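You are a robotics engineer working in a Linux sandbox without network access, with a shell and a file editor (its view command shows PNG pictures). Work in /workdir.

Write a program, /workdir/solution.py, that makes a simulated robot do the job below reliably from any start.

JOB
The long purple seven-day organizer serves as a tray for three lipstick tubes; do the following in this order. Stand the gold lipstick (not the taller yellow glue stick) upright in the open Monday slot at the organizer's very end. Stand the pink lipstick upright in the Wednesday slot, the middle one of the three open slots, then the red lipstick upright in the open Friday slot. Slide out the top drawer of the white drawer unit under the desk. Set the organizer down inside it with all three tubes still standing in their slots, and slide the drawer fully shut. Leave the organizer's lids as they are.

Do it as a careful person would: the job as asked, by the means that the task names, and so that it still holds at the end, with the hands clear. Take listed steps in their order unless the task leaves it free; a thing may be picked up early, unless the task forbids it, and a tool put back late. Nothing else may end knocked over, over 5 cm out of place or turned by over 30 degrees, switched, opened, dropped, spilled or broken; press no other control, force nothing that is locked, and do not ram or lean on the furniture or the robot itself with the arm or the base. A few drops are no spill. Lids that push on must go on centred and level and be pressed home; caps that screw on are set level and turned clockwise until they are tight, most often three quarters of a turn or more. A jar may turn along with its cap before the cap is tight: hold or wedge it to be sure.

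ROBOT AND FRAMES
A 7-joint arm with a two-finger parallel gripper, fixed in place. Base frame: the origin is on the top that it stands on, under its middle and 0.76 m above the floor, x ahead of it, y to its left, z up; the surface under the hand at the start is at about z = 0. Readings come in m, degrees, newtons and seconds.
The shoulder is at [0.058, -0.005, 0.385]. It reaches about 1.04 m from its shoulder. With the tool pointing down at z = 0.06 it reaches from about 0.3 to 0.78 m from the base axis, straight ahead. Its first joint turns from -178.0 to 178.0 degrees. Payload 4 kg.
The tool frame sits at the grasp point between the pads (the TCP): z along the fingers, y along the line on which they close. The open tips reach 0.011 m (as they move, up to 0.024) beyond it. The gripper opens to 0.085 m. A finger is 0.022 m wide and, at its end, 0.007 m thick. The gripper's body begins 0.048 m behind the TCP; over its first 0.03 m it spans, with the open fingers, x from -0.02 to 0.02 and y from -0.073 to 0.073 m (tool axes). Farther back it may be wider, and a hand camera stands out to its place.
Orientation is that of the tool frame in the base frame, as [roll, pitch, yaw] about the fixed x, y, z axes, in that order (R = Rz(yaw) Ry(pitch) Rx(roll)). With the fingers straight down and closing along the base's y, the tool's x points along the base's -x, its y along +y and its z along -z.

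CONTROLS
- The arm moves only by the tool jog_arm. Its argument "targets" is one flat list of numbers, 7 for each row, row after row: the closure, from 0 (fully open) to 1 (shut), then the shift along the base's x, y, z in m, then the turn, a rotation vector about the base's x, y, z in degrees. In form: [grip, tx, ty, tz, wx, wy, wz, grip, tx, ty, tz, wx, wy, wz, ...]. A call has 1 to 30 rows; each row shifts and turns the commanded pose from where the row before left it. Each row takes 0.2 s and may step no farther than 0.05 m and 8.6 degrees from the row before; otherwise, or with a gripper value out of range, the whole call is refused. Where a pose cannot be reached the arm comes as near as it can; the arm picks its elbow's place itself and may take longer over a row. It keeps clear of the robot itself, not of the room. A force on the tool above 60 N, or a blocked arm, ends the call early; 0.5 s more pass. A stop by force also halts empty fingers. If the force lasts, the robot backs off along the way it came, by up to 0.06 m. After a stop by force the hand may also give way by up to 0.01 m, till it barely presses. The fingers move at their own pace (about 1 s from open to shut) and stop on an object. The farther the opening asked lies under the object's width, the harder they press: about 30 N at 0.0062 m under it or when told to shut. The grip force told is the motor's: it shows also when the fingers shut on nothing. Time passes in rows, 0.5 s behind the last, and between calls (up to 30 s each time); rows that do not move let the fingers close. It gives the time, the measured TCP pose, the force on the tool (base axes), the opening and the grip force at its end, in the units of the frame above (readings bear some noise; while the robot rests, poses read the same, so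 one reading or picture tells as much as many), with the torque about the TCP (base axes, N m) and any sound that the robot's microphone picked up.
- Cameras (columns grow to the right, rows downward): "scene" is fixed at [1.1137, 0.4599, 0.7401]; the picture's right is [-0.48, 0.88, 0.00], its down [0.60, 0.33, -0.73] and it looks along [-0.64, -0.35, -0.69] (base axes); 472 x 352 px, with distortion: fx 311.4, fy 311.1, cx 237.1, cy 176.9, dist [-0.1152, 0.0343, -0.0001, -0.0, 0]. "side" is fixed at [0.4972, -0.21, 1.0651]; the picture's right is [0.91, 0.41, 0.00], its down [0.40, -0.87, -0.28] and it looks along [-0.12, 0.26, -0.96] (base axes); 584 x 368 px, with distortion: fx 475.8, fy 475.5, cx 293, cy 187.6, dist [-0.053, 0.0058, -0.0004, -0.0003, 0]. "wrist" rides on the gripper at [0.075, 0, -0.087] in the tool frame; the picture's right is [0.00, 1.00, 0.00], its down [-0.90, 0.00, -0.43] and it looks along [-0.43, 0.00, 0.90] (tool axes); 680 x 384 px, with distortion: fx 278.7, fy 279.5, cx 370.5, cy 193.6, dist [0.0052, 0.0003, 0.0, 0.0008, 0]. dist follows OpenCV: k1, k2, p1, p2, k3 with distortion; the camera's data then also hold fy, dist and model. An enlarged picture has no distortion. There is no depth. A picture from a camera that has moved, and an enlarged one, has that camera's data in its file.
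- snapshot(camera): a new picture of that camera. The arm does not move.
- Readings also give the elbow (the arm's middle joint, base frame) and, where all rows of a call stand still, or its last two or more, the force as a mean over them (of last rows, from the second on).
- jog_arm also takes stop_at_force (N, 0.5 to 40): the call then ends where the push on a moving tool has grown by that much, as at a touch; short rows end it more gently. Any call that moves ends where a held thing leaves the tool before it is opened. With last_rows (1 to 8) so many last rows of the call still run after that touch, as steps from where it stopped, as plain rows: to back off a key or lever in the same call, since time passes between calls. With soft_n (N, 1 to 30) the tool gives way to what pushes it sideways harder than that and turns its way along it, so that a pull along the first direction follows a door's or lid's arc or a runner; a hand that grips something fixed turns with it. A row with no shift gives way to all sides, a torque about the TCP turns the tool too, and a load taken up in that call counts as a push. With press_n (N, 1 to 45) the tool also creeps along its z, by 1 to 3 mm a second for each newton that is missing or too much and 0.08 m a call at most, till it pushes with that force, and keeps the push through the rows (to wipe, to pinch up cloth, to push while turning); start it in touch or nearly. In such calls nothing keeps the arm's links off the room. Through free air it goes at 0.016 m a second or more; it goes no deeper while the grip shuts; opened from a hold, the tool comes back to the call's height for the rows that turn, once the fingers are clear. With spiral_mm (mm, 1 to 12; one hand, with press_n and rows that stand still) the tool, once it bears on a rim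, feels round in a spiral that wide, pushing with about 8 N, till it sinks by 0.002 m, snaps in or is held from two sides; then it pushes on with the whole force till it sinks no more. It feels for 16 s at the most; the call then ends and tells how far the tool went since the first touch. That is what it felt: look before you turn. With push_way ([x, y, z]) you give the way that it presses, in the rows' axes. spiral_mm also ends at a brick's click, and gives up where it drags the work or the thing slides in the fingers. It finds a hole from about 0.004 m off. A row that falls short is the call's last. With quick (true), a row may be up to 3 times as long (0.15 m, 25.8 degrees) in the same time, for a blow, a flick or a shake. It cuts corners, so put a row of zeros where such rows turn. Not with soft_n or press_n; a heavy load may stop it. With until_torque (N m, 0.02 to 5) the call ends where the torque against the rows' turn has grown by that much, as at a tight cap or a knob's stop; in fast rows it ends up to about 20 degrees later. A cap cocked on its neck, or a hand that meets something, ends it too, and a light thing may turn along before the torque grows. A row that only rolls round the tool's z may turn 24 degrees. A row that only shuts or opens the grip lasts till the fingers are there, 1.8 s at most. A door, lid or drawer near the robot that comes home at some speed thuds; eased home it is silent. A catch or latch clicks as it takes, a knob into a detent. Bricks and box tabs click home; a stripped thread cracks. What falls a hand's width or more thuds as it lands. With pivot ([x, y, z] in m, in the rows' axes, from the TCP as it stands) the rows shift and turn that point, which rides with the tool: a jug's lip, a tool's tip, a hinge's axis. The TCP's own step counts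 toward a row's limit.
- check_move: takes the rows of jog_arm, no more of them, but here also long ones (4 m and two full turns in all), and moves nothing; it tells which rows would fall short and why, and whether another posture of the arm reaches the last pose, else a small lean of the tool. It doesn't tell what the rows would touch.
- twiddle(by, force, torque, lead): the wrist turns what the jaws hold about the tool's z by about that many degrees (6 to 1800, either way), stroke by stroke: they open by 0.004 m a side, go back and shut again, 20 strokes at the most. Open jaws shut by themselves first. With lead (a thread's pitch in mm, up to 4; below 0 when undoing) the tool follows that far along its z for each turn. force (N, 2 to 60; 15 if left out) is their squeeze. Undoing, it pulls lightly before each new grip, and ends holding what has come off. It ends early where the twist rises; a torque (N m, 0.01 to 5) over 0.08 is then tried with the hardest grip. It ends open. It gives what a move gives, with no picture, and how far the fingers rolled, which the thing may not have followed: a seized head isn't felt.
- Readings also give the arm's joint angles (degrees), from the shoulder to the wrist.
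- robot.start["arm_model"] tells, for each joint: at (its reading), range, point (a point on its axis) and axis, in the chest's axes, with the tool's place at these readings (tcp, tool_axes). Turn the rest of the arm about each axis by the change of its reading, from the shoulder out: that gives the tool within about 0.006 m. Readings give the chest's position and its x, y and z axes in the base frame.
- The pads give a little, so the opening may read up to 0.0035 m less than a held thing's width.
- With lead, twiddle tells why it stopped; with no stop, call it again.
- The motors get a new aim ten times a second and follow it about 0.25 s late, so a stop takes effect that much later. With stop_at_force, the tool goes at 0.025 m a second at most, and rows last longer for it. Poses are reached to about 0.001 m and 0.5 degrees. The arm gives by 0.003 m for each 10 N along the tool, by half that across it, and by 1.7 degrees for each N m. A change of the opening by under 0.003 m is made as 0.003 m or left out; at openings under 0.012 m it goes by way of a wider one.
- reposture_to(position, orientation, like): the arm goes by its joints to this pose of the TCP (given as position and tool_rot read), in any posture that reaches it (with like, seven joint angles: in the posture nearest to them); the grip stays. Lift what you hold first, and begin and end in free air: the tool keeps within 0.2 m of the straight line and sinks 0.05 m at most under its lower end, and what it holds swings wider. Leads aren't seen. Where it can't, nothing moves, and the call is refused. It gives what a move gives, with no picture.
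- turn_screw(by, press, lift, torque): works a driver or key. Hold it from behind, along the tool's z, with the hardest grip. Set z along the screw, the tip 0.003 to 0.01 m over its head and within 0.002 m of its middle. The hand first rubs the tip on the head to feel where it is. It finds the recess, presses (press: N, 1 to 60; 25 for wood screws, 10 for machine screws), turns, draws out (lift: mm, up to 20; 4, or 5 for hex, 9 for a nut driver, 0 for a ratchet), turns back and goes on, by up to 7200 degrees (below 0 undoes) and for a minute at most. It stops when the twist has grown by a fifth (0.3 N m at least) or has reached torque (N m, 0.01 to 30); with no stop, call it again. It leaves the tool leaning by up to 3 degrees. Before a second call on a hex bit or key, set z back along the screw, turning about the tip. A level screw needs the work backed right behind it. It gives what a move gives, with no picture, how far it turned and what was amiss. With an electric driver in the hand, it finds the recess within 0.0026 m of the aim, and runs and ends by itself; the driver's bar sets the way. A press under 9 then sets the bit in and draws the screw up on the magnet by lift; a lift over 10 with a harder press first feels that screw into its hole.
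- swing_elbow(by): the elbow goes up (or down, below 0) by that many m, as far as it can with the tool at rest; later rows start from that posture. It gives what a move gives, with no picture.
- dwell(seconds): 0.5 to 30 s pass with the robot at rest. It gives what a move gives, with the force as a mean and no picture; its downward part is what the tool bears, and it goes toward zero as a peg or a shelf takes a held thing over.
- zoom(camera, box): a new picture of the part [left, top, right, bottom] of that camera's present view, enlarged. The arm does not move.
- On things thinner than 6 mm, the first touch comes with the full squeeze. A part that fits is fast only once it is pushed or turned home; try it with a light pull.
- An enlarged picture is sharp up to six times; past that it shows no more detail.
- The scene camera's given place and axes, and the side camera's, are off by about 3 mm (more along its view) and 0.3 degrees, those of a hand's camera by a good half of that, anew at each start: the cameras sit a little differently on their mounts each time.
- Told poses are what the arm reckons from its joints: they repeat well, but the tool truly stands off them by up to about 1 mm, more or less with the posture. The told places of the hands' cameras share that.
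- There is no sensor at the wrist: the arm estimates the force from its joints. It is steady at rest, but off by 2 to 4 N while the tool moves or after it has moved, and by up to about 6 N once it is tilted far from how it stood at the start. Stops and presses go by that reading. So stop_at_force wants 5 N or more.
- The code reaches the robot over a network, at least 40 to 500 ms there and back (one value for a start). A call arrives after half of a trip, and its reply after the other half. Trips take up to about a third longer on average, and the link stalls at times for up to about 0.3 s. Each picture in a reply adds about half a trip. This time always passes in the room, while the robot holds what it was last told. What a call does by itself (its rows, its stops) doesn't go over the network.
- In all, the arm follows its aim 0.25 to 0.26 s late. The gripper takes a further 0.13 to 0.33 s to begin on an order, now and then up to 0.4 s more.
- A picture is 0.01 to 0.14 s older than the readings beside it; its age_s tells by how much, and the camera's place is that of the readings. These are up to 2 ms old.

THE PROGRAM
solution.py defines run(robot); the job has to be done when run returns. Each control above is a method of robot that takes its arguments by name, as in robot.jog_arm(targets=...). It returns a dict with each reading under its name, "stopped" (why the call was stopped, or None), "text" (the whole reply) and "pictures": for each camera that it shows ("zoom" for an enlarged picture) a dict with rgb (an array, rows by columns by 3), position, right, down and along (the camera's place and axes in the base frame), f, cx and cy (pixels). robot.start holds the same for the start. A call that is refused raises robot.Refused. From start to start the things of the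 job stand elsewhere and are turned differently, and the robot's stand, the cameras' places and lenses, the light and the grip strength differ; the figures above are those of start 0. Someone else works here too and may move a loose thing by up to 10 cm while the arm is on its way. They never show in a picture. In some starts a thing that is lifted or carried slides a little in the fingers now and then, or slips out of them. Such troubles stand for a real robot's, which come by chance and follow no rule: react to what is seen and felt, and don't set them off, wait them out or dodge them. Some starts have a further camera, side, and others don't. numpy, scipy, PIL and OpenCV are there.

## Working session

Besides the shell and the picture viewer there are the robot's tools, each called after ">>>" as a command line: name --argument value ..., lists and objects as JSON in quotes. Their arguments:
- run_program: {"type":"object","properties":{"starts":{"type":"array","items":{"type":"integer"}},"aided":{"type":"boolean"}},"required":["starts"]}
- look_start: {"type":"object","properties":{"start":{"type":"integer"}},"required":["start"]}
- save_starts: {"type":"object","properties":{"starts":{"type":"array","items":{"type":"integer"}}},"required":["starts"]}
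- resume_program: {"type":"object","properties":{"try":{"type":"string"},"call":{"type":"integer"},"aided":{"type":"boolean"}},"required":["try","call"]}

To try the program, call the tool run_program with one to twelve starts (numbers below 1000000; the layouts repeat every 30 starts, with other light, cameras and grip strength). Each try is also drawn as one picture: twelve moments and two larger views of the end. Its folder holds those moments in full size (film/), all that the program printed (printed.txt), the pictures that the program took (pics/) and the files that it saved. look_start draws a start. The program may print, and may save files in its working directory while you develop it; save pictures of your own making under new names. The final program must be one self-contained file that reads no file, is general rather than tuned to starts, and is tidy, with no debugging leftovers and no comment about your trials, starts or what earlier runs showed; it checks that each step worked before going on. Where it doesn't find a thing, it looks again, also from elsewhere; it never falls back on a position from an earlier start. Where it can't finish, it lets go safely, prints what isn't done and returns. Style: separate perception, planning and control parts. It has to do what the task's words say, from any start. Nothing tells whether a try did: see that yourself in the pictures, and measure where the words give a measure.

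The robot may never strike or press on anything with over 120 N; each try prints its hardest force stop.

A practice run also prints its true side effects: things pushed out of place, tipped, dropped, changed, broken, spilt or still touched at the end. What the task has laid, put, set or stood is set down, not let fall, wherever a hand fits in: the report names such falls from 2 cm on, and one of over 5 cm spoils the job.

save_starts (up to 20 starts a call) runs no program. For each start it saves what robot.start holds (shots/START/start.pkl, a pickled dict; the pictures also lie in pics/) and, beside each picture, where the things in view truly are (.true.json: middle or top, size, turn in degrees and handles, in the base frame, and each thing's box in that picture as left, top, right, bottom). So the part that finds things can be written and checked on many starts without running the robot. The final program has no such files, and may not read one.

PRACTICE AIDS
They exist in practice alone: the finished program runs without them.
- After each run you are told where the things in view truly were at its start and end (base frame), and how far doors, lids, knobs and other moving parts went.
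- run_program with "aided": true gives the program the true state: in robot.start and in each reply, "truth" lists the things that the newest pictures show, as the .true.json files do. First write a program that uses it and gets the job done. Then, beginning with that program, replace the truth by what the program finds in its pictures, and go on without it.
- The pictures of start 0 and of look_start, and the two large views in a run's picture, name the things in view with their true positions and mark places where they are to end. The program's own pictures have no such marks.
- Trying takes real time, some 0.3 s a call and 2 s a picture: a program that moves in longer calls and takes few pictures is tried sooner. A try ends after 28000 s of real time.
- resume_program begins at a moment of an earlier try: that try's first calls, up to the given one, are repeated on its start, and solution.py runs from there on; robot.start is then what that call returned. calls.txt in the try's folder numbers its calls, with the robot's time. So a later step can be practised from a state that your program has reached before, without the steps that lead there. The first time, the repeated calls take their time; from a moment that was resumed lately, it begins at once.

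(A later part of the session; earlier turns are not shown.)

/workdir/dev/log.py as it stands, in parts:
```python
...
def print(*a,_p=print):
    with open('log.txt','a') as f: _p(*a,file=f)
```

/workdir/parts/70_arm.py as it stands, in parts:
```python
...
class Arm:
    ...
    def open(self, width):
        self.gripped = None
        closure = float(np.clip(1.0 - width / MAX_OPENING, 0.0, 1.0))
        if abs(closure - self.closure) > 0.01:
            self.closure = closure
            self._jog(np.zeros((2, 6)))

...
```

>>> run_program --starts '[0,1,2,4,9]' --aided true

```text
start 0: the program ran to its end; ended at 1398 s after 1074 calls; force stops 0; side effects: gold lipstick tipped; picture: runs/018_start0/film.png
truly, at the start (base frame, m): lipstick middle [0.39, -0.05, 0.033], turned 0.0 degrees; pill organizer Monday cell top [0.525, 0.034, 0.004], turned 24.0 degrees; lipstick middle [0.55, -0.06, 0.033], turned 0.0 degrees; pill organizer Wednesday cell top [0.582, 0.059, 0.004], turned 24.0 degrees; lipstick middle [0.37, 0.04, 0.033], turned 0.0 degrees; pill organizer Friday cell top [0.638, 0.085, 0.004], turned 24.0 degrees; desk top drawer middle [0.665, -0.13, -0.171], slid to 0.0 (shut 0.0, open 0.447); pill organizer middle [0.61, 0.072, 0.01], turned 24.0 degrees; lipstick cap middle [0.37, 0.04, 0.052], turned 0.0 degrees; pill organizer monday lid middle [0.511, 0.065, 0.039], turned to 125.0 degrees (shut 0.0, open 125.0); pill organizer wednesday lid middle [0.568, 0.09, 0.039], turned to 125.0 degrees (shut 0.0, open 125.0); lipstick cap middle [0.39, -0.05, 0.052], turned 0.0 degrees; pill organizer tuesday lid middle [0.555, 0.044, 0.022], turned to -0.0 degrees (shut 0.0, open 125.0); lipstick cap middle [0.55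, -0.06, 0.052], turned 0.0 degrees; pill organizer friday lid middle [0.624, 0.116, 0.039], turned to 125.0 degrees (shut 0.0, open 125.0); pill organizer thursday lid middle [0.611, 0.069, 0.022], turned to -0.0 degrees (shut 0.0, open 125.0)
truly, at the end (base frame, m): lipstick middle [0.441, -0.062, 0.011], turned -98.0 degrees; pill organizer Monday cell top [0.525, 0.034, 0.004], turned 24.0 degrees; lipstick middle [0.55, -0.06, 0.033], turned 0.0 degrees; pill organizer Wednesday cell top [0.582, 0.059, 0.004], turned 24.0 degrees; lipstick middle [0.37, 0.04, 0.033], turned 0.0 degrees; pill organizer Friday cell top [0.638, 0.085, 0.004], turned 24.0 degrees; desk top drawer middle [0.665, -0.13, -0.171], slid to 0.0 (shut 0.0, open 0.447); pill organizer middle [0.61, 0.072, 0.01], turned 24.0 degrees; lipstick cap middle [0.422, -0.059, 0.011], turned -98.0 degrees; lipstick cap middle [0.37, 0.04, 0.052], turned 0.0 degrees; lipstick cap middle [0.55, -0.06, 0.052], turned 0.0 degrees; seal embosser lever middle [0.48, -0.168, 0.046], turned to -0.0 degrees (shut 0.0, open 7.0); badge press lever middle [0.329, -0.207, 0.117], turned to -0.0 degrees (shut 0.0, open 21.0); pill organizer monday lid middle [0.511, 0.065, 0.039], turned to 125.0 degrees (shut 0.0, open 125.0); pill organizer tuesday lid middle [0.555, 0.044, 0.022], turned to -0.0 degrees (shut 0.0, open 125.0); seal embosser middle [0.48, -0.19, 0.02], turned 180.0 degrees
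truly, parts that move: desk top drawer slides from 0 (shut) to 447 (open) mm: 0 at the start, 0 to 0 on the way, 0 at the end; pill organizer monday lid turns from 0 (shut) to 125 (open) degrees: 125 at the start, 125 to 125 on the way, 125 at the end; pill organizer wednesday lid turns from 0 (shut) to 125 (open) degrees: 125 at the start, 125 to 125 on the way, 125 at the end; pill organizer tuesday lid turns from 0 (shut) to 125 (open) degrees: -0 at the start, -0 to -0 on the way, -0 at the end; pill organizer friday lid turns from 0 (shut) to 125 (open) degrees: 125 at the start, 125 to 125 on the way, 125 at the end; pill organizer thursday lid turns from 0 (shut) to 125 (open) degrees: -0 at the start, -0 to -0 on the way, -0 at the end; pill organizer saturday lid turns from 0 (shut) to 125 (open) degrees: -0 at the start, -0 to -0 on the way, -0 at the end; seal embosser lever turns from 0 (shut) to 7 (open) degrees: -0 at the start, -0 to -0 on the way, -0 at the end
FAULT (('take_tube', 'gold', 3), 'drop', 0, 30, -0.015)
Trouble: the fingers have lost what they held
Trouble: the fingers closed to 0.013 m instead of 0.022 m
Not done: standing the gold tube in its slot, standing the pink tube in its slot, standing the red tube in its slot, putting the organizer in the drawer, shutting the drawer on it.
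UNUSED [(('take_tray', 'tray', 3), 'drop')]

start 1: the program ran to its end; ended at 613 s after 314 calls; force stops 0; side effects: none; picture: runs/018_start1/film.png
truly, at the start (base frame, m): lipstick middle [0.49, -0.05, 0.033], turned 0.0 degrees; pill organizer Monday cell top [0.632, 0.11, 0.004], turned -13.0 degrees; lipstick middle [0.65, -0.06, 0.033], turned 0.0 degrees; pill organizer Wednesday cell top [0.693, 0.096, 0.004], turned -13.0 degrees; lipstick middle [0.47, 0.04, 0.033], turned 0.0 degrees; pill organizer Friday cell top [0.753, 0.082, 0.004], turned -13.0 degrees; desk top drawer middle [0.765, -0.13, -0.171], slid to 0.0 (shut 0.0, open 0.447); pill organizer middle [0.723, 0.089, 0.01], turned -13.0 degrees; badge press lever middle [0.43, -0.207, 0.117], turned to -0.0 degrees (shut 0.0, open 21.0); seal embosser lever middle [0.58, -0.168, 0.046], turned to -0.0 degrees (shut 0.0, open 7.0); badge press middle [0.43, -0.25, 0.07], turned 180.0 degrees; lipstick cap middle [0.49, -0.05, 0.052], turned 0.0 degrees; seal embosser middle [0.58, -0.19, 0.02], turned 180.0 degrees; lipstick cap middle [0.65, -0.06, 0.052], turned 0.0 degrees; heat press start button middle [0.625, -0.338, 0.017], slid to -0.0 (shut 0.0, open 0.002); silver ring middle [0.47, -0.365, 0.004], turned -180.0 degrees
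truly, at the end (base frame, m): lipstick middle [0.634, -0.029, -0.169], turned 173.0 degrees; desk top drawer middle [0.765, -0.13, -0.171], slid to 0.0 (shut 0.0, open 0.447); pill organizer middle [0.666, -0.03, -0.196], turned 1.0 degrees; pill organizer wednesday lid middle [0.634, 0.003, -0.167], turned to 125.0 degrees (shut 0.0, open 125.0); pill organizer monday lid middle [0.572, 0.002, -0.167], turned to 125.0 degrees (shut 0.0, open 125.0); pill organizer friday lid middle [0.696, 0.004, -0.167], turned to 125.0 degrees (shut 0.0, open 125.0); lipstick cap middle [0.634, -0.029, -0.151], turned 173.0 degrees; lipstick cap middle [0.573, -0.031, -0.151], turned 74.0 degrees; lipstick cap middle [0.697, -0.029, -0.151], turned 88.0 degrees; eraser middle [0.87, 0.01, 0.006], turned -150.0 degrees; crumpled paper middle [0.919, 0.076, 0.023], turned 40.0 degrees; pill organizer tuesday lid middle [0.604, -0.034, -0.184], turned to -0.0 degrees (shut 0.0, open 125.0); pill organizer thursday lid middle [0.666, -0.033, -0.184], turned to 0.0 degrees (shut 0.0, open 125.0); pill organizer saturday lid middle [0.728, -0.033, -0.184], turned to -0.0 degrees (shut 0.0, open 125.0); pill organizer sunday lid middle [0.759, -0.032, -0.184], turned to -0.0 degrees (shut 0.0, open 125.0); blank coaster middle [0.72, -0.14, 0.003], turned 0.0 degrees
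truly, parts that move: desk top drawer slides from 0 (shut) to 447 (open) mm: 0 at the start, 0 to 299.9 on the way, 0 at the end; badge press lever turns from 0 (shut) to 21 (open) degrees: -0 at the start, -0 to -0 on the way, -0 at the end; seal embosser lever turns from 0 (shut) to 7 (open) degrees: -0 at the start, -0 to -0 on the way, -0 at the end; heat press start button slides from 0 (shut) to 2 (open) mm: -0 at the start, -0 to -0 on the way, -0 at the end; pill organizer monday lid turns from 0 (shut) to 125 (open) degrees: 125 at the start, 125 to 125 on the way, 125 at the end; pill organizer wednesday lid turns from 0 (shut) to 125 (open) degrees: 125 at the start, 125 to 125 on the way, 125 at the end; pill organizer tuesday lid turns from 0 (shut) to 125 (open) degrees: -0 at the start, -0 to -0 on the way, -0 at the end; pill organizer friday lid turns from 0 (shut) to 125 (open) degrees: 125 at the start, 125 to 125 on the way, 125 at the end
FAULT (('take_tube', 'pink', 3), 'drop', 170, 30, -0.015)
Trouble: the fingers have lost what they held
Trouble: the fingers have lost what they held
The job is done.

start 2: the program ran to its end; ended at 661 s after 339 calls; force stops 0; side effects: none; picture: runs/018_start2/film.png
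truly, at the start (base frame, m): lipstick middle [0.44, -0.05, 0.033], turned 0.0 degrees; pill organizer Monday cell top [0.502, 0.074, 0.004], turned 7.0 degrees; lipstick middle [0.6, -0.06, 0.033], turned 0.0 degrees; pill organizer Wednesday cell top [0.563, 0.082, 0.004], turned 7.0 degrees; lipstick middle [0.42, 0.04, 0.033], turned 0.0 degrees; pill organizer Friday cell top [0.625, 0.09, 0.004], turned 7.0 degrees; desk top drawer middle [0.715, -0.13, -0.171], slid to 0.0 (shut 0.0, open 0.447); pill organizer middle [0.594, 0.086, 0.01], turned 7.0 degrees; badge press lever middle [0.38, -0.207, 0.117], turned to -0.0 degrees (shut 0.0, open 21.0); seal embosser lever middle [0.53, -0.168, 0.046], turned to -0.0 degrees (shut 0.0, open 7.0); badge press middle [0.38, -0.25, 0.07], turned 180.0 degrees; seal embosser middle [0.53, -0.19, 0.02], turned 180.0 degrees; heat press start button middle [0.575, -0.338, 0.017], slid to -0.0 (shut 0.0, open 0.002); lipstick cap middle [0.44, -0.05, 0.052], turned 0.0 degrees; lipstick cap middle [0.6, -0.06, 0.052], turned 0.0 degrees; silver ring middle [0.42, -0.365, 0.004], turned -180.0 degrees
truly, at the end (base frame, m): lipstick middle [0.587, -0.032, -0.169], turned -82.0 degrees; lipstick middle [0.647, -0.03, -0.169], turned -51.0 degrees; desk top drawer middle [0.715, -0.13, -0.171], slid to 0.0 (shut 0.0, open 0.447); pill organizer middle [0.616, -0.031, -0.196], turned 0.0 degrees; pill organizer wednesday lid middle [0.585, 0.003, -0.167], turned to 125.0 degrees (shut 0.0, open 125.0); pill organizer monday lid middle [0.523, 0.003, -0.167], turned to 125.0 degrees (shut 0.0, open 125.0); pill organizer friday lid middle [0.647, 0.003, -0.167], turned to 125.0 degrees (shut 0.0, open 125.0);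 lipstick cap middle [0.587, -0.032, -0.151], turned -82.0 degrees; lipstick cap middle [0.523, -0.029, -0.151], turned 82.0 degrees; lipstick cap middle [0.647, -0.03, -0.151], turned -51.0 degrees; eraser middle [0.82, 0.01, 0.006], turned -150.0 degrees; crumpled paper middle [0.869, 0.076, 0.023], turned 40.0 degrees; pill organizer tuesday lid middle [0.554, -0.034, -0.184], turned to -0.0 degrees (shut 0.0, open 125.0); pill organizer thursday lid middle [0.616, -0.034, -0.184], turned to -0.0 degrees (shut 0.0, open 125.0); pill organizer saturday lid middle [0.678, -0.034, -0.184], turned to -0.0 degrees (shut 0.0, open 125.0); pill organizer sunday lid middle [0.709, -0.034, -0.184], turned to -0.0 degrees (shut 0.0, open 125.0)
truly, parts that move: desk top drawer slides from 0 (shut) to 447 (open) mm: 0 at the start, 0 to 299.9 on the way, 0 at the end; badge press lever turns from 0 (shut) to 21 (open) degrees: -0 at the start, -0 to -0 on the way, -0 at the end; seal embosser lever turns from 0 (shut) to 7 (open) degrees: -0 at the start, -0 to -0 on the way, -0 at the end; heat press start button slides from 0 (shut) to 2 (open) mm: -0 at the start, -0 to -0 on the way, -0 at the end; jewelry cleaner lid turns from 0 (shut) to 105 (open) degrees: -0 at the start, -0 to -0 on the way, -0 at the end; pill organizer monday lid turns from 0 (shut) to 125 (open) degrees: 125 at the start, 125 to 125 on the way, 125 at the end; pill organizer wednesday lid turns from 0 (shut) to 125 (open) degrees: 125 at the start, 125 to 125 on the way, 125 at the end; pill organizer friday lid turns from 0 (shut) to 125 (open) degrees: 125 at the start, 125 to 125 on the way, 125 at the end
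FAULT (('take_tube', 'red', 3), 'drop', -60, 30, -0.015)
Trouble: the fingers have lost what they held
Trouble: the red tube does not go into its slot
The job is done.
UNUSED [(('travel<set_tray_down', 'tray', 3), 'drop')]

start 4: the program ran to its end; ended at 778 s after 535 calls; force stops 0; side effects: lipstick tipped; picture: runs/018_start4/film.png
truly, at the start (base frame, m): lipstick middle [0.44, -0.05, 0.033], turned 0.0 degrees; pill organizer Monday cell top [0.707, 0.097, 0.004], turned -153.0 degrees; lipstick middle [0.6, -0.06, 0.033], turned 0.0 degrees; pill organizer Wednesday cell top [0.652, 0.069, 0.004], turned -153.0 degrees; lipstick middle [0.42, 0.04, 0.033], turned 0.0 degrees; pill organizer Friday cell top [0.596, 0.041, 0.004], turned -153.0 degrees; desk top drawer middle [0.715, -0.13, -0.171], slid to 0.0 (shut 0.0, open 0.447); pill organizer middle [0.624, 0.055, 0.01], turned -153.0 degrees; badge press lever middle [0.38, -0.207, 0.117], turned to -0.0 degrees (shut 0.0, open 21.0); seal embosser lever middle [0.53, -0.168, 0.046], turned to -0.0 degrees (shut 0.0, open 7.0); lipstick cap middle [0.6, -0.06, 0.052], turned 0.0 degrees; lipstick cap middle [0.44, -0.05, 0.052], turned 0.0 degrees; seal embosser middle [0.53, -0.19, 0.02], turned 180.0 degrees; pill organizer friday lid middle [0.612, 0.011, 0.039], turned to 125.0 degrees (shut 0.0, open 125.0); lipstick cap middle [0.42, 0.04, 0.052], turned 0.0 degrees; pill organizer sunday lid middle [0.54, 0.015, 0.022], turned to -0.0 degrees (shut 0.0, open 125.0)
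truly, at the end (base frame, m): lipstick middle [0.718, 0.099, 0.037], turned -86.0 degrees; pill organizer Monday cell top [0.707, 0.097, 0.004], turned -153.0 degrees; lipstick middle [0.663, 0.081, 0.035], turned -68.0 degrees; pill organizer Wednesday cell top [0.652, 0.069, 0.004], turned -153.0 degrees; lipstick middle [0.42, 0.04, 0.033], turned 0.0 degrees; pill organizer Friday cell top [0.596, 0.041, 0.004], turned -153.0 degrees; desk top drawer middle [0.715, -0.13, -0.171], slid to 0.0 (shut 0.0, open 0.447); pill organizer middle [0.624, 0.055, 0.01], turned -153.0 degrees; lipstick cap middle [0.726, 0.103, 0.053], turned -86.0 degrees; lipstick cap middle [0.678, 0.09, 0.042], turned -68.0 degrees; pill organizer monday lid middle [0.722, 0.067, 0.039], turned to 125.0 degrees (shut 0.0, open 125.0); pill organizer tuesday lid middle [0.678, 0.086, 0.022], turned to -0.0 degrees (shut 0.0, open 125.0); pill organizer wednesday lid middle [0.667, 0.039, 0.039], turned to 125.0 degrees (shut 0.0, open 125.0); pill organizer thursday lid middle [0.623, 0.058, 0.022], turned to -0.0 degrees (shut 0.0, open 125.0); pill organizer friday lid middle [0.612, 0.011, 0.039], turned to 125.0 degrees (shut 0.0, open 125.0); eraser middle [0.82, 0.01, 0.006], turned -150.0 degrees
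truly, parts that move: desk top drawer slides from 0 (shut) to 447 (open) mm: 0 at the start, 0 to 0 on the way, 0 at the end; badge press lever turns from 0 (shut) to 21 (open) degrees: -0 at the start, -0 to -0 on the way, -0 at the end; seal embosser lever turns from 0 (shut) to 7 (open) degrees: -0 at the start, -0 to -0 on the way, -0 at the end; pill organizer friday lid turns from 0 (shut) to 125 (open) degrees: 125 at the start, 125 to 125 on the way, 125 at the end; pill organizer sunday lid turns from 0 (shut) to 125 (open) degrees: -0 at the start, -0 to -0 on the way, -0 at the end; pill organizer saturday lid turns from 0 (shut) to 125 (open) degrees: -0 at the start, -0 to -0 on the way, -0 at the end; pill organizer thursday lid turns from 0 (shut) to 125 (open) degrees: -0 at the start, -0 to -0 on the way, -0 at the end; pill organizer wednesday lid turns from 0 (shut) to 125 (open) degrees: 125 at the start, 125 to 125 on the way, 125 at the end
FAULT (('take_tube', 'gold', 3), 'drop')
Trouble: the fingers have lost what they held
FAULT (('hover_over_slot', 'pink', 1), 'drop')
Trouble: the fingers have lost what they held
Trouble: the gold tube does not stay in one place
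Trouble: the gold tube is not where it was
Trouble: the gold tube is not where it was
Trouble: the gold tube is not where it was
Trouble: the gold tube does not stay in one place
Trouble: the gold tube does not stay in one place
Trouble: the gold tube does not stay in one place
Trouble: the gold tube does not stay in one place
Trouble: the gold tube is not where it was
Not done: standing the gold tube in its slot, standing the pink tube in its slot, standing the red tube in its slot, putting the organizer in the drawer, shutting the drawer on it.

start 9: the program ran to its end; ended at 376 s after 234 calls; force stops 0; side effects: none; picture: runs/018_start9/film.png
truly, at the start (base frame, m): lipstick middle [0.44, -0.05, 0.033], turned 0.0 degrees; pill organizer Monday cell top [0.684, 0.069, 0.004], turned -168.0 degrees; lipstick middle [0.6, -0.06, 0.033], turned 0.0 degrees; pill organizer Wednesday cell top [0.623, 0.056, 0.004], turned -168.0 degrees; lipstick middle [0.42, 0.04, 0.033], turned 0.0 degrees; pill organizer Friday cell top [0.563, 0.044, 0.004], turned -168.0 degrees; desk top drawer middle [0.715, -0.13, -0.171], slid to 0.0 (shut 0.0, open 0.447); pill organizer middle [0.593, 0.05, 0.01], turned -168.0 degrees; lipstick cap middle [0.42, 0.04, 0.052], turned 0.0 degrees; pill organizer friday lid middle [0.57, 0.01, 0.039], turned to 125.0 degrees (shut 0.0, open 125.0); pill organizer saturday lid middle [0.532, 0.04, 0.022], turned to -0.0 degrees (shut 0.0, open 125.0); pill organizer sunday lid middle [0.501, 0.034, 0.022], turned to -0.0 degrees (shut 0.0, open 125.0); pill organizer thursday lid middle [0.592, 0.053, 0.022], turned to -0.0 degrees (shut 0.0, open 125.0); pill organizer wednesday lid middle [0.63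, 0.023, 0.039], turned to 125.0 degrees (shut 0.0, open 125.0); pill organizer tuesday lid middle [0.653, 0.066, 0.022], turned to -0.0 degrees (shut 0.0, open 125.0); lipstick cap middle [0.44, -0.05, 0.052], turned 0.0 degrees
truly, at the end (base frame, m): desk top drawer middle [0.715, -0.13, -0.171], slid to 0.0 (shut 0.0, open 0.447); pill organizer middle [0.615, -0.035, -0.196], turned 180.0 degrees; lipstick cap middle [0.583, -0.037, -0.151], turned -117.0 degrees; lipstick cap middle [0.646, -0.036, -0.151], turned -87.0 degrees; eraser middle [0.82, 0.01, 0.006], turned -150.0 degrees; crumpled paper middle [0.869, 0.076, 0.023], turned 40.0 degrees; pill organizer saturday lid middle [0.553, -0.032, -0.184], turned to -0.0 degrees (shut 0.0, open 125.0); pill organizer thursday lid middle [0.615, -0.032, -0.184], turned to -0.0 degrees (shut 0.0, open 125.0); pill organizer sunday lid middle [0.522, -0.032, -0.184], turned to -0.0 degrees (shut 0.0, open 125.0); lipstick cap middle [0.707, -0.037, -0.151], turned -87.0 degrees; pill organizer tuesday lid middle [0.677, -0.032, -0.184], turned to -0.0 degrees (shut 0.0, open 125.0); pill organizer friday lid middle [0.584, -0.069, -0.167], turned to 125.0 degrees (shut 0.0, open 125.0); pill organizer wednesday lid middle [0.646, -0.069, -0.167], turned to 125.0 degrees (shut 0.0, open 125.0); blank coaster middle [0.67, -0.14, 0.003], turned 0.0 degrees; pill organizer monday lid middle [0.708, -0.069, -0.167], turned to 125.0 degrees (shut 0.0, open 125.0); seal embosser lever middle [0.53, -0.168, 0.046], turned to -0.0 degrees (shut 0.0, open 7.0)
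truly, parts that move: desk top drawer slides from 0 (shut) to 447 (open) mm: 0 at the start, 0 to 299.7 on the way, 0 at the end; pill organizer friday lid turns from 0 (shut) to 125 (open) degrees: 125 at the start, 125 to 125 on the way, 125 at the end; pill organizer saturday lid turns from 0 (shut) to 125 (open) degrees: -0 at the start, -0 to -0 on the way, -0 at the end; pill organizer sunday lid turns from 0 (shut) to 125 (open) degrees: -0 at the start, -0 to -0 on the way, -0 at the end; pill organizer thursday lid turns from 0 (shut) to 125 (open) degrees: -0 at the start, -0 to -0 on the way, -0 at the end; pill organizer wednesday lid turns from 0 (shut) to 125 (open) degrees: 125 at the start, 125 to 125 on the way, 125 at the end; pill organizer tuesday lid turns from 0 (shut) to 125 (open) degrees: -0 at the start, -0 to -0 on the way, -0 at the end; badge press lever turns from 0 (shut) to 21 (open) degrees: -0 at the start, -0 to -0 on the way, -0 at the end
FAULT (('>take_tube', 'gold', 1), 'move', 'gold', 0.07, 0.05)
Trouble: the gold tube is not where it was
FAULT (('>insert_tube', 'pink', 1), 'move', 'tray', -0.06, -0.06, 15)
FAULT (('>insert_tube', 'red', 1), 'slide', 0.008, 10)
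FAULT (('>take_tray', 'tray', 1), 'move', 'tray', 0.05, -0.08, -20)
The job is done.
```

```bash
cd /workdir && cat > dev/lg.py <<'P'
import sys,re,glob
f=glob.glob(f'/workdir/runs/{sys.argv[1]}*/log.txt')[0]; a,b=int(sys.argv[2]),int(sys.argv[3]); keep=sys.argv[4:] 
for i,l in enumerate(open(f),1):
    if a<=i<=b:
        l=l.rstrip()
        if keep and not any(k in l for k in keep): continue
        l=re.sub(r' (top drawer|thursday lid|k top drawer|hursday lid)=\S+','',l); l=l.replace(', ',',').replace('.0t','t').replace('0.','.')
        print(i,l[:230])
P
grep -n "##" runs/018_start0/log.txt; python3 dev/lg.py 018_start0 28 125
```

```text
36:## FAULT (('take_tube', 'gold', 3), 'drop', 0, 30, -0.015)
37:## Trouble: the fingers have lost what they held
453:## Trouble: the fingers closed to 0.013 m instead of 0.022 m
1150:## Not done: standing the gold tube in its slot, standing the pink tube in its slot, standing the red tube in its slot, putting the organizer in the drawer, shutting the drawer on it.
1151:## UNUSED [(('take_tray', 'tray', 3), 'drop')]
28 37 hover_over_tube<take_tube 9 [.3889,-.0494,.1514] [180,0,0] F [-1,1,1] w .05 0 [-3,30,7,127,-9,23,18]
29 38 hover_over_tube<take_tube 3 [.3889,-.0496,.1176] [180,0,0] F [1,-1,2] w .05 0 [-5,35,5,128,-10,17,19]
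30   PIC 5  TRUE lips[.39,-.05,.033]y0t0 lips[.55,-.06,.033]y0t0 lips[.37,.04,.033]y0t0 pill[.61,.072,.01]y24t0
31     find_tube ['gold'] ([388.5,-49.5,.0] y.0 t.0) .4s
32 40 take_tube<seat_tube 3 [.3894,-.0492,.1086] [-180,0,0] F [-1,1,2] w .05 0 [-6,37,4,128,-10,16,19]
33 43 take_tube<seat_tube 13 [.3879,-.05,.058] [180,0,0] F [1,-1,1] w .05 0 [-8,45,2,129,-11,6,20]
34 46 take_tube<seat_tube 2 [.3879,-.0499,.058] [180,0,0] F [1,-1,1] w .0212 29 [-8,45,2,129,-11,6,20]
35 47 take_tube<seat_tube 6 [.3887,-.0495,.0983] [180,0,0] F [-2,0,1] w .0212 29 [-6,38,4,129,-10,13,19]
36 ## FAULT (('take_tube','gold',3),'drop',0,30,-.015)
37 ## Trouble: the fingers have lost what they held
38 58 let_go<recover 2 [.3881,-.0495,.1385] [180,0,0] F [-2,1,1] w .0372 0 [-3,32,8,128,-11,21,20]
39 59 let_go<recover 4 [.3885,-.0492,.16] [180,0,0] F [-1,-1,0] w .0372 0 [-1,28,9,127,-10,25,18]
40 61 straighten<recover 7 [.3881,-.0499,.3498] [180,0,0] F [-1,0,1] w .0372 0 [3,7,13,110,-1,63,10]
41 63 straighten<recover 5 [.4971,-.0625,.3502] [180,0,0] F [-2,0,0] w .0372 0 [1,21,13,92,-5,68,13]
42 64 REPOSTURE [.496,-.063,.35] [-12,21,-4,91,2,68,-1] None
43 67 look_at<inspect_tray 10 [.6045,.0811,.3495] [180,0,-66] F [-2,-1,-1] w .0372 0 [12,35,7,67,-4,78,-72]
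44 69 look_at<inspect_tray 7 [.6045,.0814,.153] [-180,0,-66] F [-1,0,0] w .0372 0 [12,48,6,83,-6,49,-70]
45   PIC 6  TRUE lips[.423,-.052,.011]y89t90 lips[.55,-.06,.033]y0t0 lips[.37,.04,.033]y0t0 pill[.61,.072,.01]y24t0
46     find_tray  ([609.1,72.5,-.2] y24.1 t.0) .5s
47     tube_in_slot ['gold'] None .0s
48 72 survey 2 [.6046,.0815,.1533] [-180,0,-66] F [-1,0,-1] w .0204 0 [12,48,6,83,-6,49,-70]
49 74 straighten<survey 7 [.6045,.0816,.3507] [-180,0,-66] F [-1,-2,1] w .0204 0 [13,35,8,68,-5,77,-71]
50 75 straighten<survey 5 [.4955,.0663,.3495] [-180,0,-66] F [-1,-1,0] w .0204 0 [13,20,6,92,-2,67,-72]
51 80 REPOSTURE [.495,.066,.35] [8,21,-1,91,0,68,-1] None
52 81 survey 5 [.5175,.1628,.3497] [180,-20,7] F [0,-1,0] w .0204 0 [22,15,-1,104,9,43,-22]
53 82 survey 2 [.5168,.1614,.3426] [-180,-20,7] F [0,0,1] w .0204 0 [22,15,-1,105,9,40,-22]
54   PIC 7  TRUE lips[.423,-.052,.011]y89t90 lips[.55,-.06,.033]y0t0 lips[.37,.04,.033]y0t0 pill[.61,.072,.01]y24t0
55 85 survey 8 [.5209,-.0379,.3432] [-180,-20,6] F [-1,1,0] w .0204 0 [-8,13,0,108,-8,40,20]
56   PIC 8  TRUE lips[.423,-.052,.011]y89t90 lips[.55,-.06,.033]y0t0 lips[.37,.04,.033]y0t0 pill[.61,.072,.01]y24t0
57 87 survey 8 [.3304,.0392,.3425] [180,-20,7] F [-1,-1,2] w .0204 0 [-2,-14,-8,134,-3,40,3]
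58   PIC 9  TRUE lips[.423,-.052,.011]y89t90 lips[.55,-.06,.033]y0t0 lips[.37,.04,.033]y0t0 pill[.61,.072,.01]y24t0
59     find_tray  ([608.7,71.3,-1.2] y24.1 t.0) .2s
60     find_tube ['gold'] ([388.8,-51.3,1.8] y.0 t9.0) .5s
61     find_tube ['pink'] ([547.9,-6.0,-.0] y.0 t.0) .6s
62     find_tube ['red'] ([368.5,39.7,-.0] y.0 t.0) .4s
63     find_clutter  n=5534 .2s
64 91 look_at<inspect_tube 6 [.417,-.0553,.3419] [-180,0,23] F [-2,0,1] w .0204 0 [-5,11,5,106,-1,62,34]
65 94 look_at<inspect_tube 8 [.4168,-.0553,.1335] [180,0,23] F [0,0,0] w .0204 0 [-7,34,3,123,-4,23,36]
66   PIC 10  TRUE lips[.423,-.052,.011]y89t90 lips[.55,-.06,.033]y0t0 lips[.37,.04,.033]y0t0 pill[.61,.072,.01]y24t0
67   PIC 11  TRUE lips[.423,-.052,.011]y89t90 lips[.55,-.06,.033]y0t0 lips[.37,.04,.033]y0t0 pill[.61,.072,.01]y24t0
68 97 look_at<inspect_tube 10 [.4189,-.0458,.1345] [-180,0,-37] F [0,-1,0] w .0204 0 [5,35,18,123,-24,25,-6]
69   PIC 12  TRUE lips[.423,-.052,.011]y89t90 lips[.55,-.06,.033]y0t0 lips[.37,.04,.033]y0t0 pill[.61,.072,.01]y24t0
70   PIC 13  TRUE lips[.423,-.052,.011]y89t90 lips[.55,-.06,.033]y0t0 lips[.37,.04,.033]y0t0 pill[.61,.072,.01]y24t0
71     find_tube ['gold'] ([388.7,-5.6,1.8] y.0 t9.0) .7s
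72     cap_first ['gold'] ([388.8,-5.6,1.6] y-.1 t86.9) .0s
73 100 hover_over_tube<take_tube 2 [.4185,-.0459,.1342] [-180,0,-37] F [0,-1,0] w .0504 0 [5,35,18,123,-24,25,-6]
74 102 hover_over_tube<take_tube 7 [.4341,-.0508,.1341] [180,-3,0] F [-1,-1,2] w .0504 0 [-3,34,7,123,-12,21,20]
75 103 hover_over_tube<take_tube 4 [.4336,-.0506,.0869] [-180,-3,0] F [-1,0,2] w .0504 0 [-6,42,4,123,-13,12,21]
76   PIC 14  TRUE lips[.423,-.052,.011]y89t90 lips[.55,-.06,.033]y0t0 lips[.37,.04,.033]y0t0 pill[.61,.072,.01]y24t0
77     find_tube ['gold'] ([388.5,-5.4,1.8] y.0 t9.0) .2s
78 105 take_tube<seat_tube 4 [.4333,-.0505,.0753] [180,-3,0] F [0,0,3] w .0504 0 [-6,43,3,124,-13,10,21]
79 108 take_tube<seat_tube 12 [.4344,-.0504,.0256] [180,-4,0] F [-1,1,1] w .0504 0 [-8,51,0,123,-13,2,21]
80 110 take_tube<seat_tube 2 [.4344,-.0504,.0255] [180,-3,0] F [0,2,1] w .0216 29 [-7,51,1,123,-14,3,21]
81 112 take_tube<seat_tube 6 [.4346,-.051,.0659] [-180,-3,0] F [-1,0,0] w .0216 30 [-7,45,2,123,-13,10,21]
82   PIC 15  TRUE lips[.423,-.052,.051]y91t90 lips[.55,-.06,.033]y0t0 lips[.37,.04,.033]y0t0 pill[.61,.072,.01]y24t0
83     held_tube ['gold'] ([388.5,-51.2,5.5] y15.9 t88.6) .1s
84 117 set_tube_aside<seat_tube 19 [.4006,-.0425,.0671] [-180,-1,120] F [0,0,1] w .0212 29 [-19,46,-14,126,41,14,88]
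85   PIC 16  TRUE lips[.407,-.054,.052]y-141t92 lips[.55,-.06,.033]y0t0 lips[.37,.04,.033]y0t0 pill[.61,.072,.01]y24t0
86     held_tube ['gold'] ([423.7,-82.8,52.8] y-158.3 t9.0) .1s
87 122 set_tube_aside<seat_tube 23 [.3998,-.0427,.0266] [180,-1,120] F [-2,1,1] w .0212 30 [-13,51,-7,125,44,6,86] ['stopped in row 20: the force on the tool changed by as much as was ask']
88 124 release_tube<set_tube_aside 2 [.3999,-.0427,.0265] [180,-1,120] F [-2,1,1] w .0344 0 [-13,52,-7,125,44,6,86]
89 125 release_tube<set_tube_aside 4 [.3999,-.0425,.0228] [180,-1,120] F [-2,0,2] w .0344 0 [-13,52,-6,125,44,6,85]
90 127 release_tube<set_tube_aside 7 [.3998,-.0426,.0577] [180,-1,120] F [0,-2,0] w .0344 0 [-18,47,-13,126,42,12,87]
91   PIC 17  TRUE lips[.407,-.054,.011]y-151t90 lips[.55,-.06,.033]y0t0 lips[.37,.04,.033]y0t0 pill[.61,.072,.01]y24t0
92     tube_clings ['gold'] False .0s
93 129 release_tube<set_tube_aside 5 [.4003,-.0431,.093] [180,-1,120] F [0,0,1] w .0344 0 [-23,42,-20,125,39,19,90]
94 131 look_at<inspect_tube 4 [.4,-.0425,.135] [180,-1,120] F [-2,-1,0] w .0344 0 [-28,37,-27,124,34,27,94]
95 133 look_at<inspect_tube 10 [.3998,-.0599,.1352] [-180,0,63] F [-1,-1,0] w .0344 0 [-19,34,-12,125,17,23,57]
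96   PIC 18  TRUE lips[.407,-.054,.011]y-151t90 lips[.55,-.06,.033]y0t0 lips[.37,.04,.033]y0t0 pill[.61,.072,.01]y24t0
97   PIC 19  TRUE lips[.407,-.054,.011]y-151t90 lips[.55,-.06,.033]y0t0 lips[.37,.04,.033]y0t0 pill[.61,.072,.01]y24t0
98 138 look_at<inspect_tube 16 [.3956,-.0438,.1351] [180,0,-37] F [0,-1,1] w .0344 0 [2,33,13,127,-20,22,-10]
99   PIC 20  TRUE lips[.407,-.054,.011]y-151t90 lips[.55,-.06,.033]y0t0 lips[.37,.04,.033]y0t0 pill[.61,.072,.01]y24t0
100   PIC 21  TRUE lips[.407,-.054,.011]y-151t90 lips[.55,-.06,.033]y0t0 lips[.37,.04,.033]y0t0 pill[.61,.072,.01]y24t0
101     find_tube ['gold'] ([422.6,-82.5,1.8] y.0 t9.0) .6s
102     cap_first ['gold'] ([422.6,-82.5,11.3] y119.6 t89.8) .0s
103 140 hover_over_tube<take_tube 2 [.3957,-.044,.1353] [180,0,-37] F [0,-1,1] w .0504 0 [2,33,13,127,-20,22,-10]
104 142 hover_over_tube<take_tube 6 [.4002,-.043,.135] [-180,0,-60] F [-1,0,0] w .0504 0 [7,34,19,126,-27,24,-26]
105 144 hover_over_tube<take_tube 4 [.3994,-.0424,.0867] [-180,0,-60] F [-1,-1,1] w .0504 0 [1,41,12,127,-32,15,-21]
106   PIC 22  TRUE lips[.407,-.054,.011]y-151t90 lips[.55,-.06,.033]y0t0 lips[.37,.04,.033]y0t0 pill[.61,.072,.01]y24t0
107     find_tube ['gold'] ([422.5,-82.1,1.8] y.0 t9.0) .2s
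108 145 take_tube<seat_tube 4 [.3999,-.0421,.0765] [-180,0,-60] F [-1,-1,1] w .0504 0 [0,43,10,127,-33,13,-21]
109 149 take_tube<seat_tube 13 [.3995,-.0425,.0256] [-180,0,-60] F [-2,0,1] w .0504 0 [-6,51,2,126,-34,3,-19]
110 151 take_tube<seat_tube 2 [.3998,-.0423,.0257] [-180,0,-60] F [-2,-1,0] w .0216 29 [-6,51,2,126,-34,4,-19]
111 153 take_tube<seat_tube 6 [.4006,-.0422,.0658] [-180,0,-60] F [0,-1,0] w .0216 29 [-1,44,8,127,-33,11,-20]
112   PIC 23  TRUE lips[.408,-.054,.051]y-151t90 lips[.55,-.06,.033]y0t0 lips[.37,.04,.033]y0t0 pill[.61,.072,.01]y24t0
113     held_tube ['gold'] ([423.9,-83.2,47.1] y12.8 t85.4) .1s
114 156 set_tube_aside<seat_tube 11 [.4198,-.0121,.0679] [-180,-4,0] F [-2,-2,-1] w .0212 29 [-2,44,0,128,-6,4,8]
115   PIC 24  TRUE lips[.435,-.013,.054]y-70t94 lips[.55,-.06,.033]y0t0 lips[.37,.04,.033]y0t0 pill[.61,.072,.01]y24t0
116     held_tube ['gold'] ([469.2,-12.4,52.7] y166.9 t89.6) .1s
117 161 set_tube_aside<seat_tube 23 [.4196,-.0125,.0274] [-180,-4,0] F [-1,0,2] w .0212 30 [-3,51,-1,127,-6,-2,8] ['stopped in row 20: the force on the tool changed by as much as was ask']
118 163 release_tube<set_tube_aside 2 [.4195,-.0125,.0274] [-180,-4,0] F [-1,0,2] w .0344 0 [-3,51,-1,127,-6,-2,8]
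119 164 release_tube<set_tube_aside 4 [.4196,-.0124,.0233] [-180,-4,0] F [-2,-1,2] w .0344 0 [-3,52,-1,127,-6,-3,8]
120 166 release_tube<set_tube_aside 7 [.4191,-.012,.0587] [-180,-4,0] F [-1,-2,0] w .0344 0 [-2,46,0,128,-6,3,8]
121   PIC 25  TRUE lips[.435,-.013,.011]y-91t90 lips[.55,-.06,.033]y0t0 lips[.37,.04,.033]y0t0 pill[.61,.072,.01]y24t0
122     tube_clings ['gold'] False .0s
123 168 release_tube<set_tube_aside 5 [.4192,-.0119,.0939] [-180,-4,0] F [0,-1,0] w .0344 0 [-2,40,1,128,-6,9,8]
124 170 look_at<inspect_tube 4 [.4199,-.0122,.1359] [-180,-4,0] F [-2,-1,1] w .0344 0 [-1,33,2,127,-6,16,7]
125 171 look_at<inspect_tube 6 [.4224,-.0171,.1346] [180,0,29] F [-2,0,1] w .0344 0 [-6,34,-4,122,6,23,26]
```

```bash
cd /workdir && grep -c unreachable runs/018_start0/log.txt; grep -n "##" runs/018_start1/log.txt; python3 dev/lg.py 018_start1 66 215 PIC find_tube held_tube "take_tube<" aside unreach "##" cap_first | cut -c1-170 | awk '{sub(/ pill.*/,""); print}'
```

```text
27
72:## FAULT (('take_tube', 'pink', 3), 'drop', 170, 30, -0.015)
73:## Trouble: the fingers have lost what they held
122:## Trouble: the fingers have lost what they held
374:## The job is done.
66   PIC 12  TRUE lips[.632,.111,.037]y61t0 lips[.65,-.06,.033]y0t0 lips[.47,.04,.033]y0t0
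67     find_tube ['pink'] ([649.4,-59.8,.0] y.0 t.0) .2s
68 101 take_tube<seat_tube 3 [.6492,-.0594,.1078] [180,0,0] F [0,1,2] w .0504 0 [-11,57,-10,73,11,51,-2]
69 104 take_tube<seat_tube 12 [.649,-.0596,.0586] [-180,0,0] F [0,2,2] w .0504 0 [-11,62,-10,73,12,46,-2]
70 107 take_tube<seat_tube 2 [.6491,-.0595,.0588] [-180,0,0] F [1,2,3] w .0212 23 [-11,62,-10,73,12,46,-2]
71 109 take_tube<seat_tube 6 [.6496,-.0597,.098] [-180,0,0] F [0,2,0] w .0212 23 [-11,58,-10,73,11,50,-1]
72 ## FAULT (('take_tube','pink',3),'drop',170,30,-.015)
73 ## Trouble: the fingers have lost what they held
81   PIC 13  TRUE lips[.632,.111,.037]y61t0 lips[.624,-.049,.011]y78t90 lips[.47,.04,.033]y0t0
91   PIC 14  TRUE lips[.632,.111,.037]y61t0 lips[.624,-.049,.011]y78t90 lips[.47,.04,.033]y0t0
93   PIC 15  TRUE lips[.632,.111,.037]y61t0 lips[.624,-.049,.011]y78t90 lips[.47,.04,.033]y0t0
95   PIC 16  TRUE lips[.632,.111,.037]y61t0 lips[.624,-.049,.011]y78t90 lips[.47,.04,.033]y0t0
97     find_tube ['pink'] ([656.1,-56.5,1.8] y.0 t9.0) .6s
98     find_tube ['red'] ([47.8,38.8,-.0] y.0 t.0) .4s
102   PIC 17  TRUE lips[.632,.111,.037]y61t0 lips[.624,-.049,.011]y78t90 lips[.47,.04,.033]y0t0
103   PIC 18  TRUE lips[.632,.111,.037]y61t0 lips[.624,-.049,.011]y78t90 lips[.47,.04,.033]y0t0
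105   PIC 19  TRUE lips[.632,.111,.037]y61t0 lips[.624,-.049,.011]y78t90 lips[.47,.04,.033]y0t0
106   PIC 20  TRUE lips[.632,.111,.037]y61t0 lips[.624,-.049,.011]y78t90 lips[.47,.04,.033]y0t0
107     find_tube ['pink'] ([656.1,-56.1,1.8] y.0 t9.0) .6s
108     cap_first ['pink'] ([656.1,-56.1,12.1] y-12.5 t91.4) .0s
113   PIC 21  TRUE lips[.632,.111,.037]y61t0 lips[.624,-.049,.011]y78t90 lips[.47,.04,.033]y0t0
114     find_tube ['pink'] ([656.1,-56.3,1.8] y.0 t9.0) .2s
115 183 take_tube<seat_tube 4 [.6028,-.0442,.077] [-180,-46,-12] F [-1,1,0] w .0336 0 [16,60,20,128,0,-50,-25]
116 186 take_tube<seat_tube 13 [.6028,-.0442,.0258] [-180,-46,-13] F [-2,2,1] w .0336 0 [16,69,19,125,-3,-55,-26]
117 188 take_tube<seat_tube 2 [.6037,-.0438,.0262] [180,-46,-13] F [-2,2,1] w .0216 24 [16,69,19,125,-4,-54,-25]
118 190 take_tube<seat_tube 6 [.6029,-.0442,.0669] [179,-46,-12] F [-2,2,-2] w .0216 24 [16,62,20,128,-2,-52,-24]
119   PIC 22  TRUE lips[.632,.111,.037]y61t0 lips[.623,-.048,.052]y78t90 lips[.47,.04,.033]y0t0
120     held_tube ['pink'] ([655.3,-55.9,51.4] y-28.3 t9.2) .1s
121 195 set_tube_aside<seat_tube 9 [.6027,-.0442,.2094] [179,-47,-12] F [-2,2,0] w .0136 0 [19,37,24,131,3,-31,-21] ['heard: thud','stopped in row 9: the held thing left 
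122 ## Trouble: the fingers have lost what they held
130   PIC 23  TRUE lips[.632,.111,.037]y61t0 lips[.619,-.127,.011]y36t90 lips[.47,.04,.033]y0t0
140   PIC 24  TRUE lips[.632,.111,.037]y61t0 lips[.619,-.127,.011]y36t90 lips[.47,.04,.033]y0t0
142   PIC 25  TRUE lips[.632,.111,.037]y61t0 lips[.619,-.127,.011]y36t90 lips[.47,.04,.033]y0t0
144   PIC 26  TRUE lips[.632,.111,.037]y61t0 lips[.619,-.127,.011]y36t90 lips[.47,.04,.033]y0t0
146     find_tube ['pink'] ([642.7,-161.6,1.8] y.0 t9.0) .5s
147     find_tube ['red'] ([47.9,38.5,-.0] y.0 t.0) .4s
151   PIC 27  TRUE lips[.632,.111,.037]y61t0 lips[.619,-.127,.011]y36t90 lips[.47,.04,.033]y0t0
152   PIC 28  TRUE lips[.632,.111,.037]y61t0 lips[.619,-.127,.011]y36t90 lips[.47,.04,.033]y0t0
154   PIC 29  TRUE lips[.632,.111,.037]y61t0 lips[.619,-.127,.011]y36t90 lips[.47,.04,.033]y0t0
155   PIC 30  TRUE lips[.632,.111,.037]y61t0 lips[.619,-.127,.011]y36t90 lips[.47,.04,.033]y0t0
156     find_tube ['pink'] ([643.6,-159.9,1.8] y.0 t9.0) .7s
157     cap_first ['pink'] ([598.7,-99.8,9.6] y-53.1 t88.4) .0s
162   PIC 31  TRUE lips[.632,.111,.037]y61t0 lips[.619,-.127,.011]y36t90 lips[.47,.04,.033]y0t0
163     find_tube ['pink'] ([642.9,-16.6,1.8] y.0 t9.0) .2s
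164 264 take_tube<seat_tube 3 [.6295,-.1419,.0796] [180,29,-53] F [0,2,3] w .0336 0 [-20,79,9,31,-23,95,-27]
165 267 take_tube<seat_tube 13 [.6292,-.1411,.0286] [180,28,-53] F [1,1,4] w .0336 0 [-19,84,9,31,-23,91,-26]
166 269 take_tube<seat_tube 2 [.6292,-.1411,.0286] [180,28,-53] F [1,2,4] w .0216 25 [-19,84,9,31,-23,91,-26]
167 271 take_tube<seat_tube 6 [.6294,-.142,.0698] [180,28,-53] F [-1,2,0] w .0216 24 [-20,80,9,31,-23,94,-26]
168   PIC 32  TRUE lips[.632,.111,.037]y61t0 lips[.618,-.127,.051]y36t90 lips[.47,.04,.033]y0t0
169     held_tube ['pink'] ([598.4,-10.8,52.6] y113.9 t9.4) .1s
170 276 set_tube_aside<seat_tube 10 [.6297,-.1427,.2511] [180,28,-53] F [0,3,-1] w .0216 25 [-20,69,8,22,-22,113,-32]
171 280 set_tube_aside<seat_tube 17 [.6416,-.0188,.2512] [-179,-62,-9] F [-3,0,-2] w .0216 24 [25,43,30,133,1,-53,-23]
172 283 set_tube_aside<seat_tube 9 [.6422,-.0194,.0911] [180,-62,-8] F [-1,1,0] w .0216 24 [23,71,24,127,-8,-71,-28]
173   PIC 33  TRUE lips[.632,.111,.037]y61t0 lips[.66,-.022,.073]y85t1 lips[.47,.04,.033]y0t0
174     held_tube ['pink'] ([659.3,-21.9,38.6] y-8.1 t.3) .1s
175 286 set_tube_aside<seat_tube 4 [.6418,-.02,.0724] [180,-62,-8] F [-3,1,1] w .0216 24 [22,74,23,125,-9,-72,-28]
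176 289 set_tube_aside<seat_tube 23 [.6429,-.0191,.0512] [180,-62,-8] F [-2,2,1] w .0216 24 [22,77,22,123,-10,-74,-28] ['stopped in row 13: the force on the tool changed 
177 291 release_tube<set_tube_aside 2 [.6417,-.0199,.051] [180,-62,-8] F [-2,2,1] w .0336 0 [22,77,22,123,-10,-74,-28]
178 292 release_tube<set_tube_aside 4 [.6421,-.0198,.0466] [180,-62,-8] F [-2,2,1] w .0336 0 [22,78,22,123,-11,-74,-28]
179 295 release_tube<set_tube_aside 7 [.6425,-.0197,.0822] [180,-62,-8] F [-2,1,-1] w .0336 0 [22,72,23,126,-8,-73,-28]
180   PIC 34  TRUE lips[.632,.111,.037]y61t0 lips[.66,-.021,.033]y85t0 lips[.47,.04,.033]y0t0
182 297 release_tube<set_tube_aside 5 [.6413,-.0196,.1171] [180,-62,-8] F [-2,2,-3] w .0336 0 [22,67,24,129,-6,-70,-27]
185   PIC 35  TRUE lips[.632,.111,.037]y61t0 lips[.66,-.021,.033]y85t0 lips[.47,.04,.033]y0t0
186     find_tube ['pink'] ([659.7,-21.1,.0] y.0 t.0) .3s
187 306 take_tube<seat_tube 4 [.6598,-.0222,.1075] [180,0,0] F [0,1,2] w .0508 0 [-10,59,-17,71,18,53,-10]
188 309 take_tube<seat_tube 12 [.6598,-.0208,.0583] [180,0,0] F [0,1,3] w .0508 0 [-10,64,-16,70,19,49,-10]
189 312 take_tube<seat_tube 2 [.6598,-.0208,.0584] [180,0,0] F [0,1,3] w .0216 23 [-10,64,-16,70,19,49,-10]
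190 314 take_tube<seat_tube 6 [.6603,-.0214,.0981] [-180,0,0] F [-1,1,0] w .0216 23 [-10,60,-17,71,18,52,-10]
191   PIC 36  TRUE lips[.632,.111,.037]y61t0 lips[.661,-.021,.073]y84t1 lips[.47,.04,.033]y0t0
192     held_tube ['pink'] ([66.9,-21.1,38.7] y-.6 t.7) .1s
195   PIC 37  TRUE lips[.632,.111,.037]y61t0 lips[.693,.094,.127]y159t1 lips[.47,.04,.033]y0t0
196     held_tube ['pink'] ([693.3,96.3,92.0] y74.5 t3.5) .1s
199   PIC 38  TRUE lips[.632,.111,.037]y61t0 lips[.693,.093,.074]y159t1 lips[.47,.04,.033]y0t0
200     held_tube ['pink'] ([692.9,92.2,41.1] y74.5 t1.1) .1s
204   PIC 39  TRUE lips[.633,.111,.037]y61t0 lips[.693,.098,.037]y159t1 lips[.47,.04,.033]y0t0
209   PIC 40  TRUE lips[.633,.111,.037]y61t0 lips[.693,.098,.037]y159t0 lips[.47,.04,.033]y0t0
214   PIC 41  TRUE lips[.633,.111,.037]y61t0 lips[.693,.098,.037]y159t0 lips[.47,.04,.033]y0t0
```

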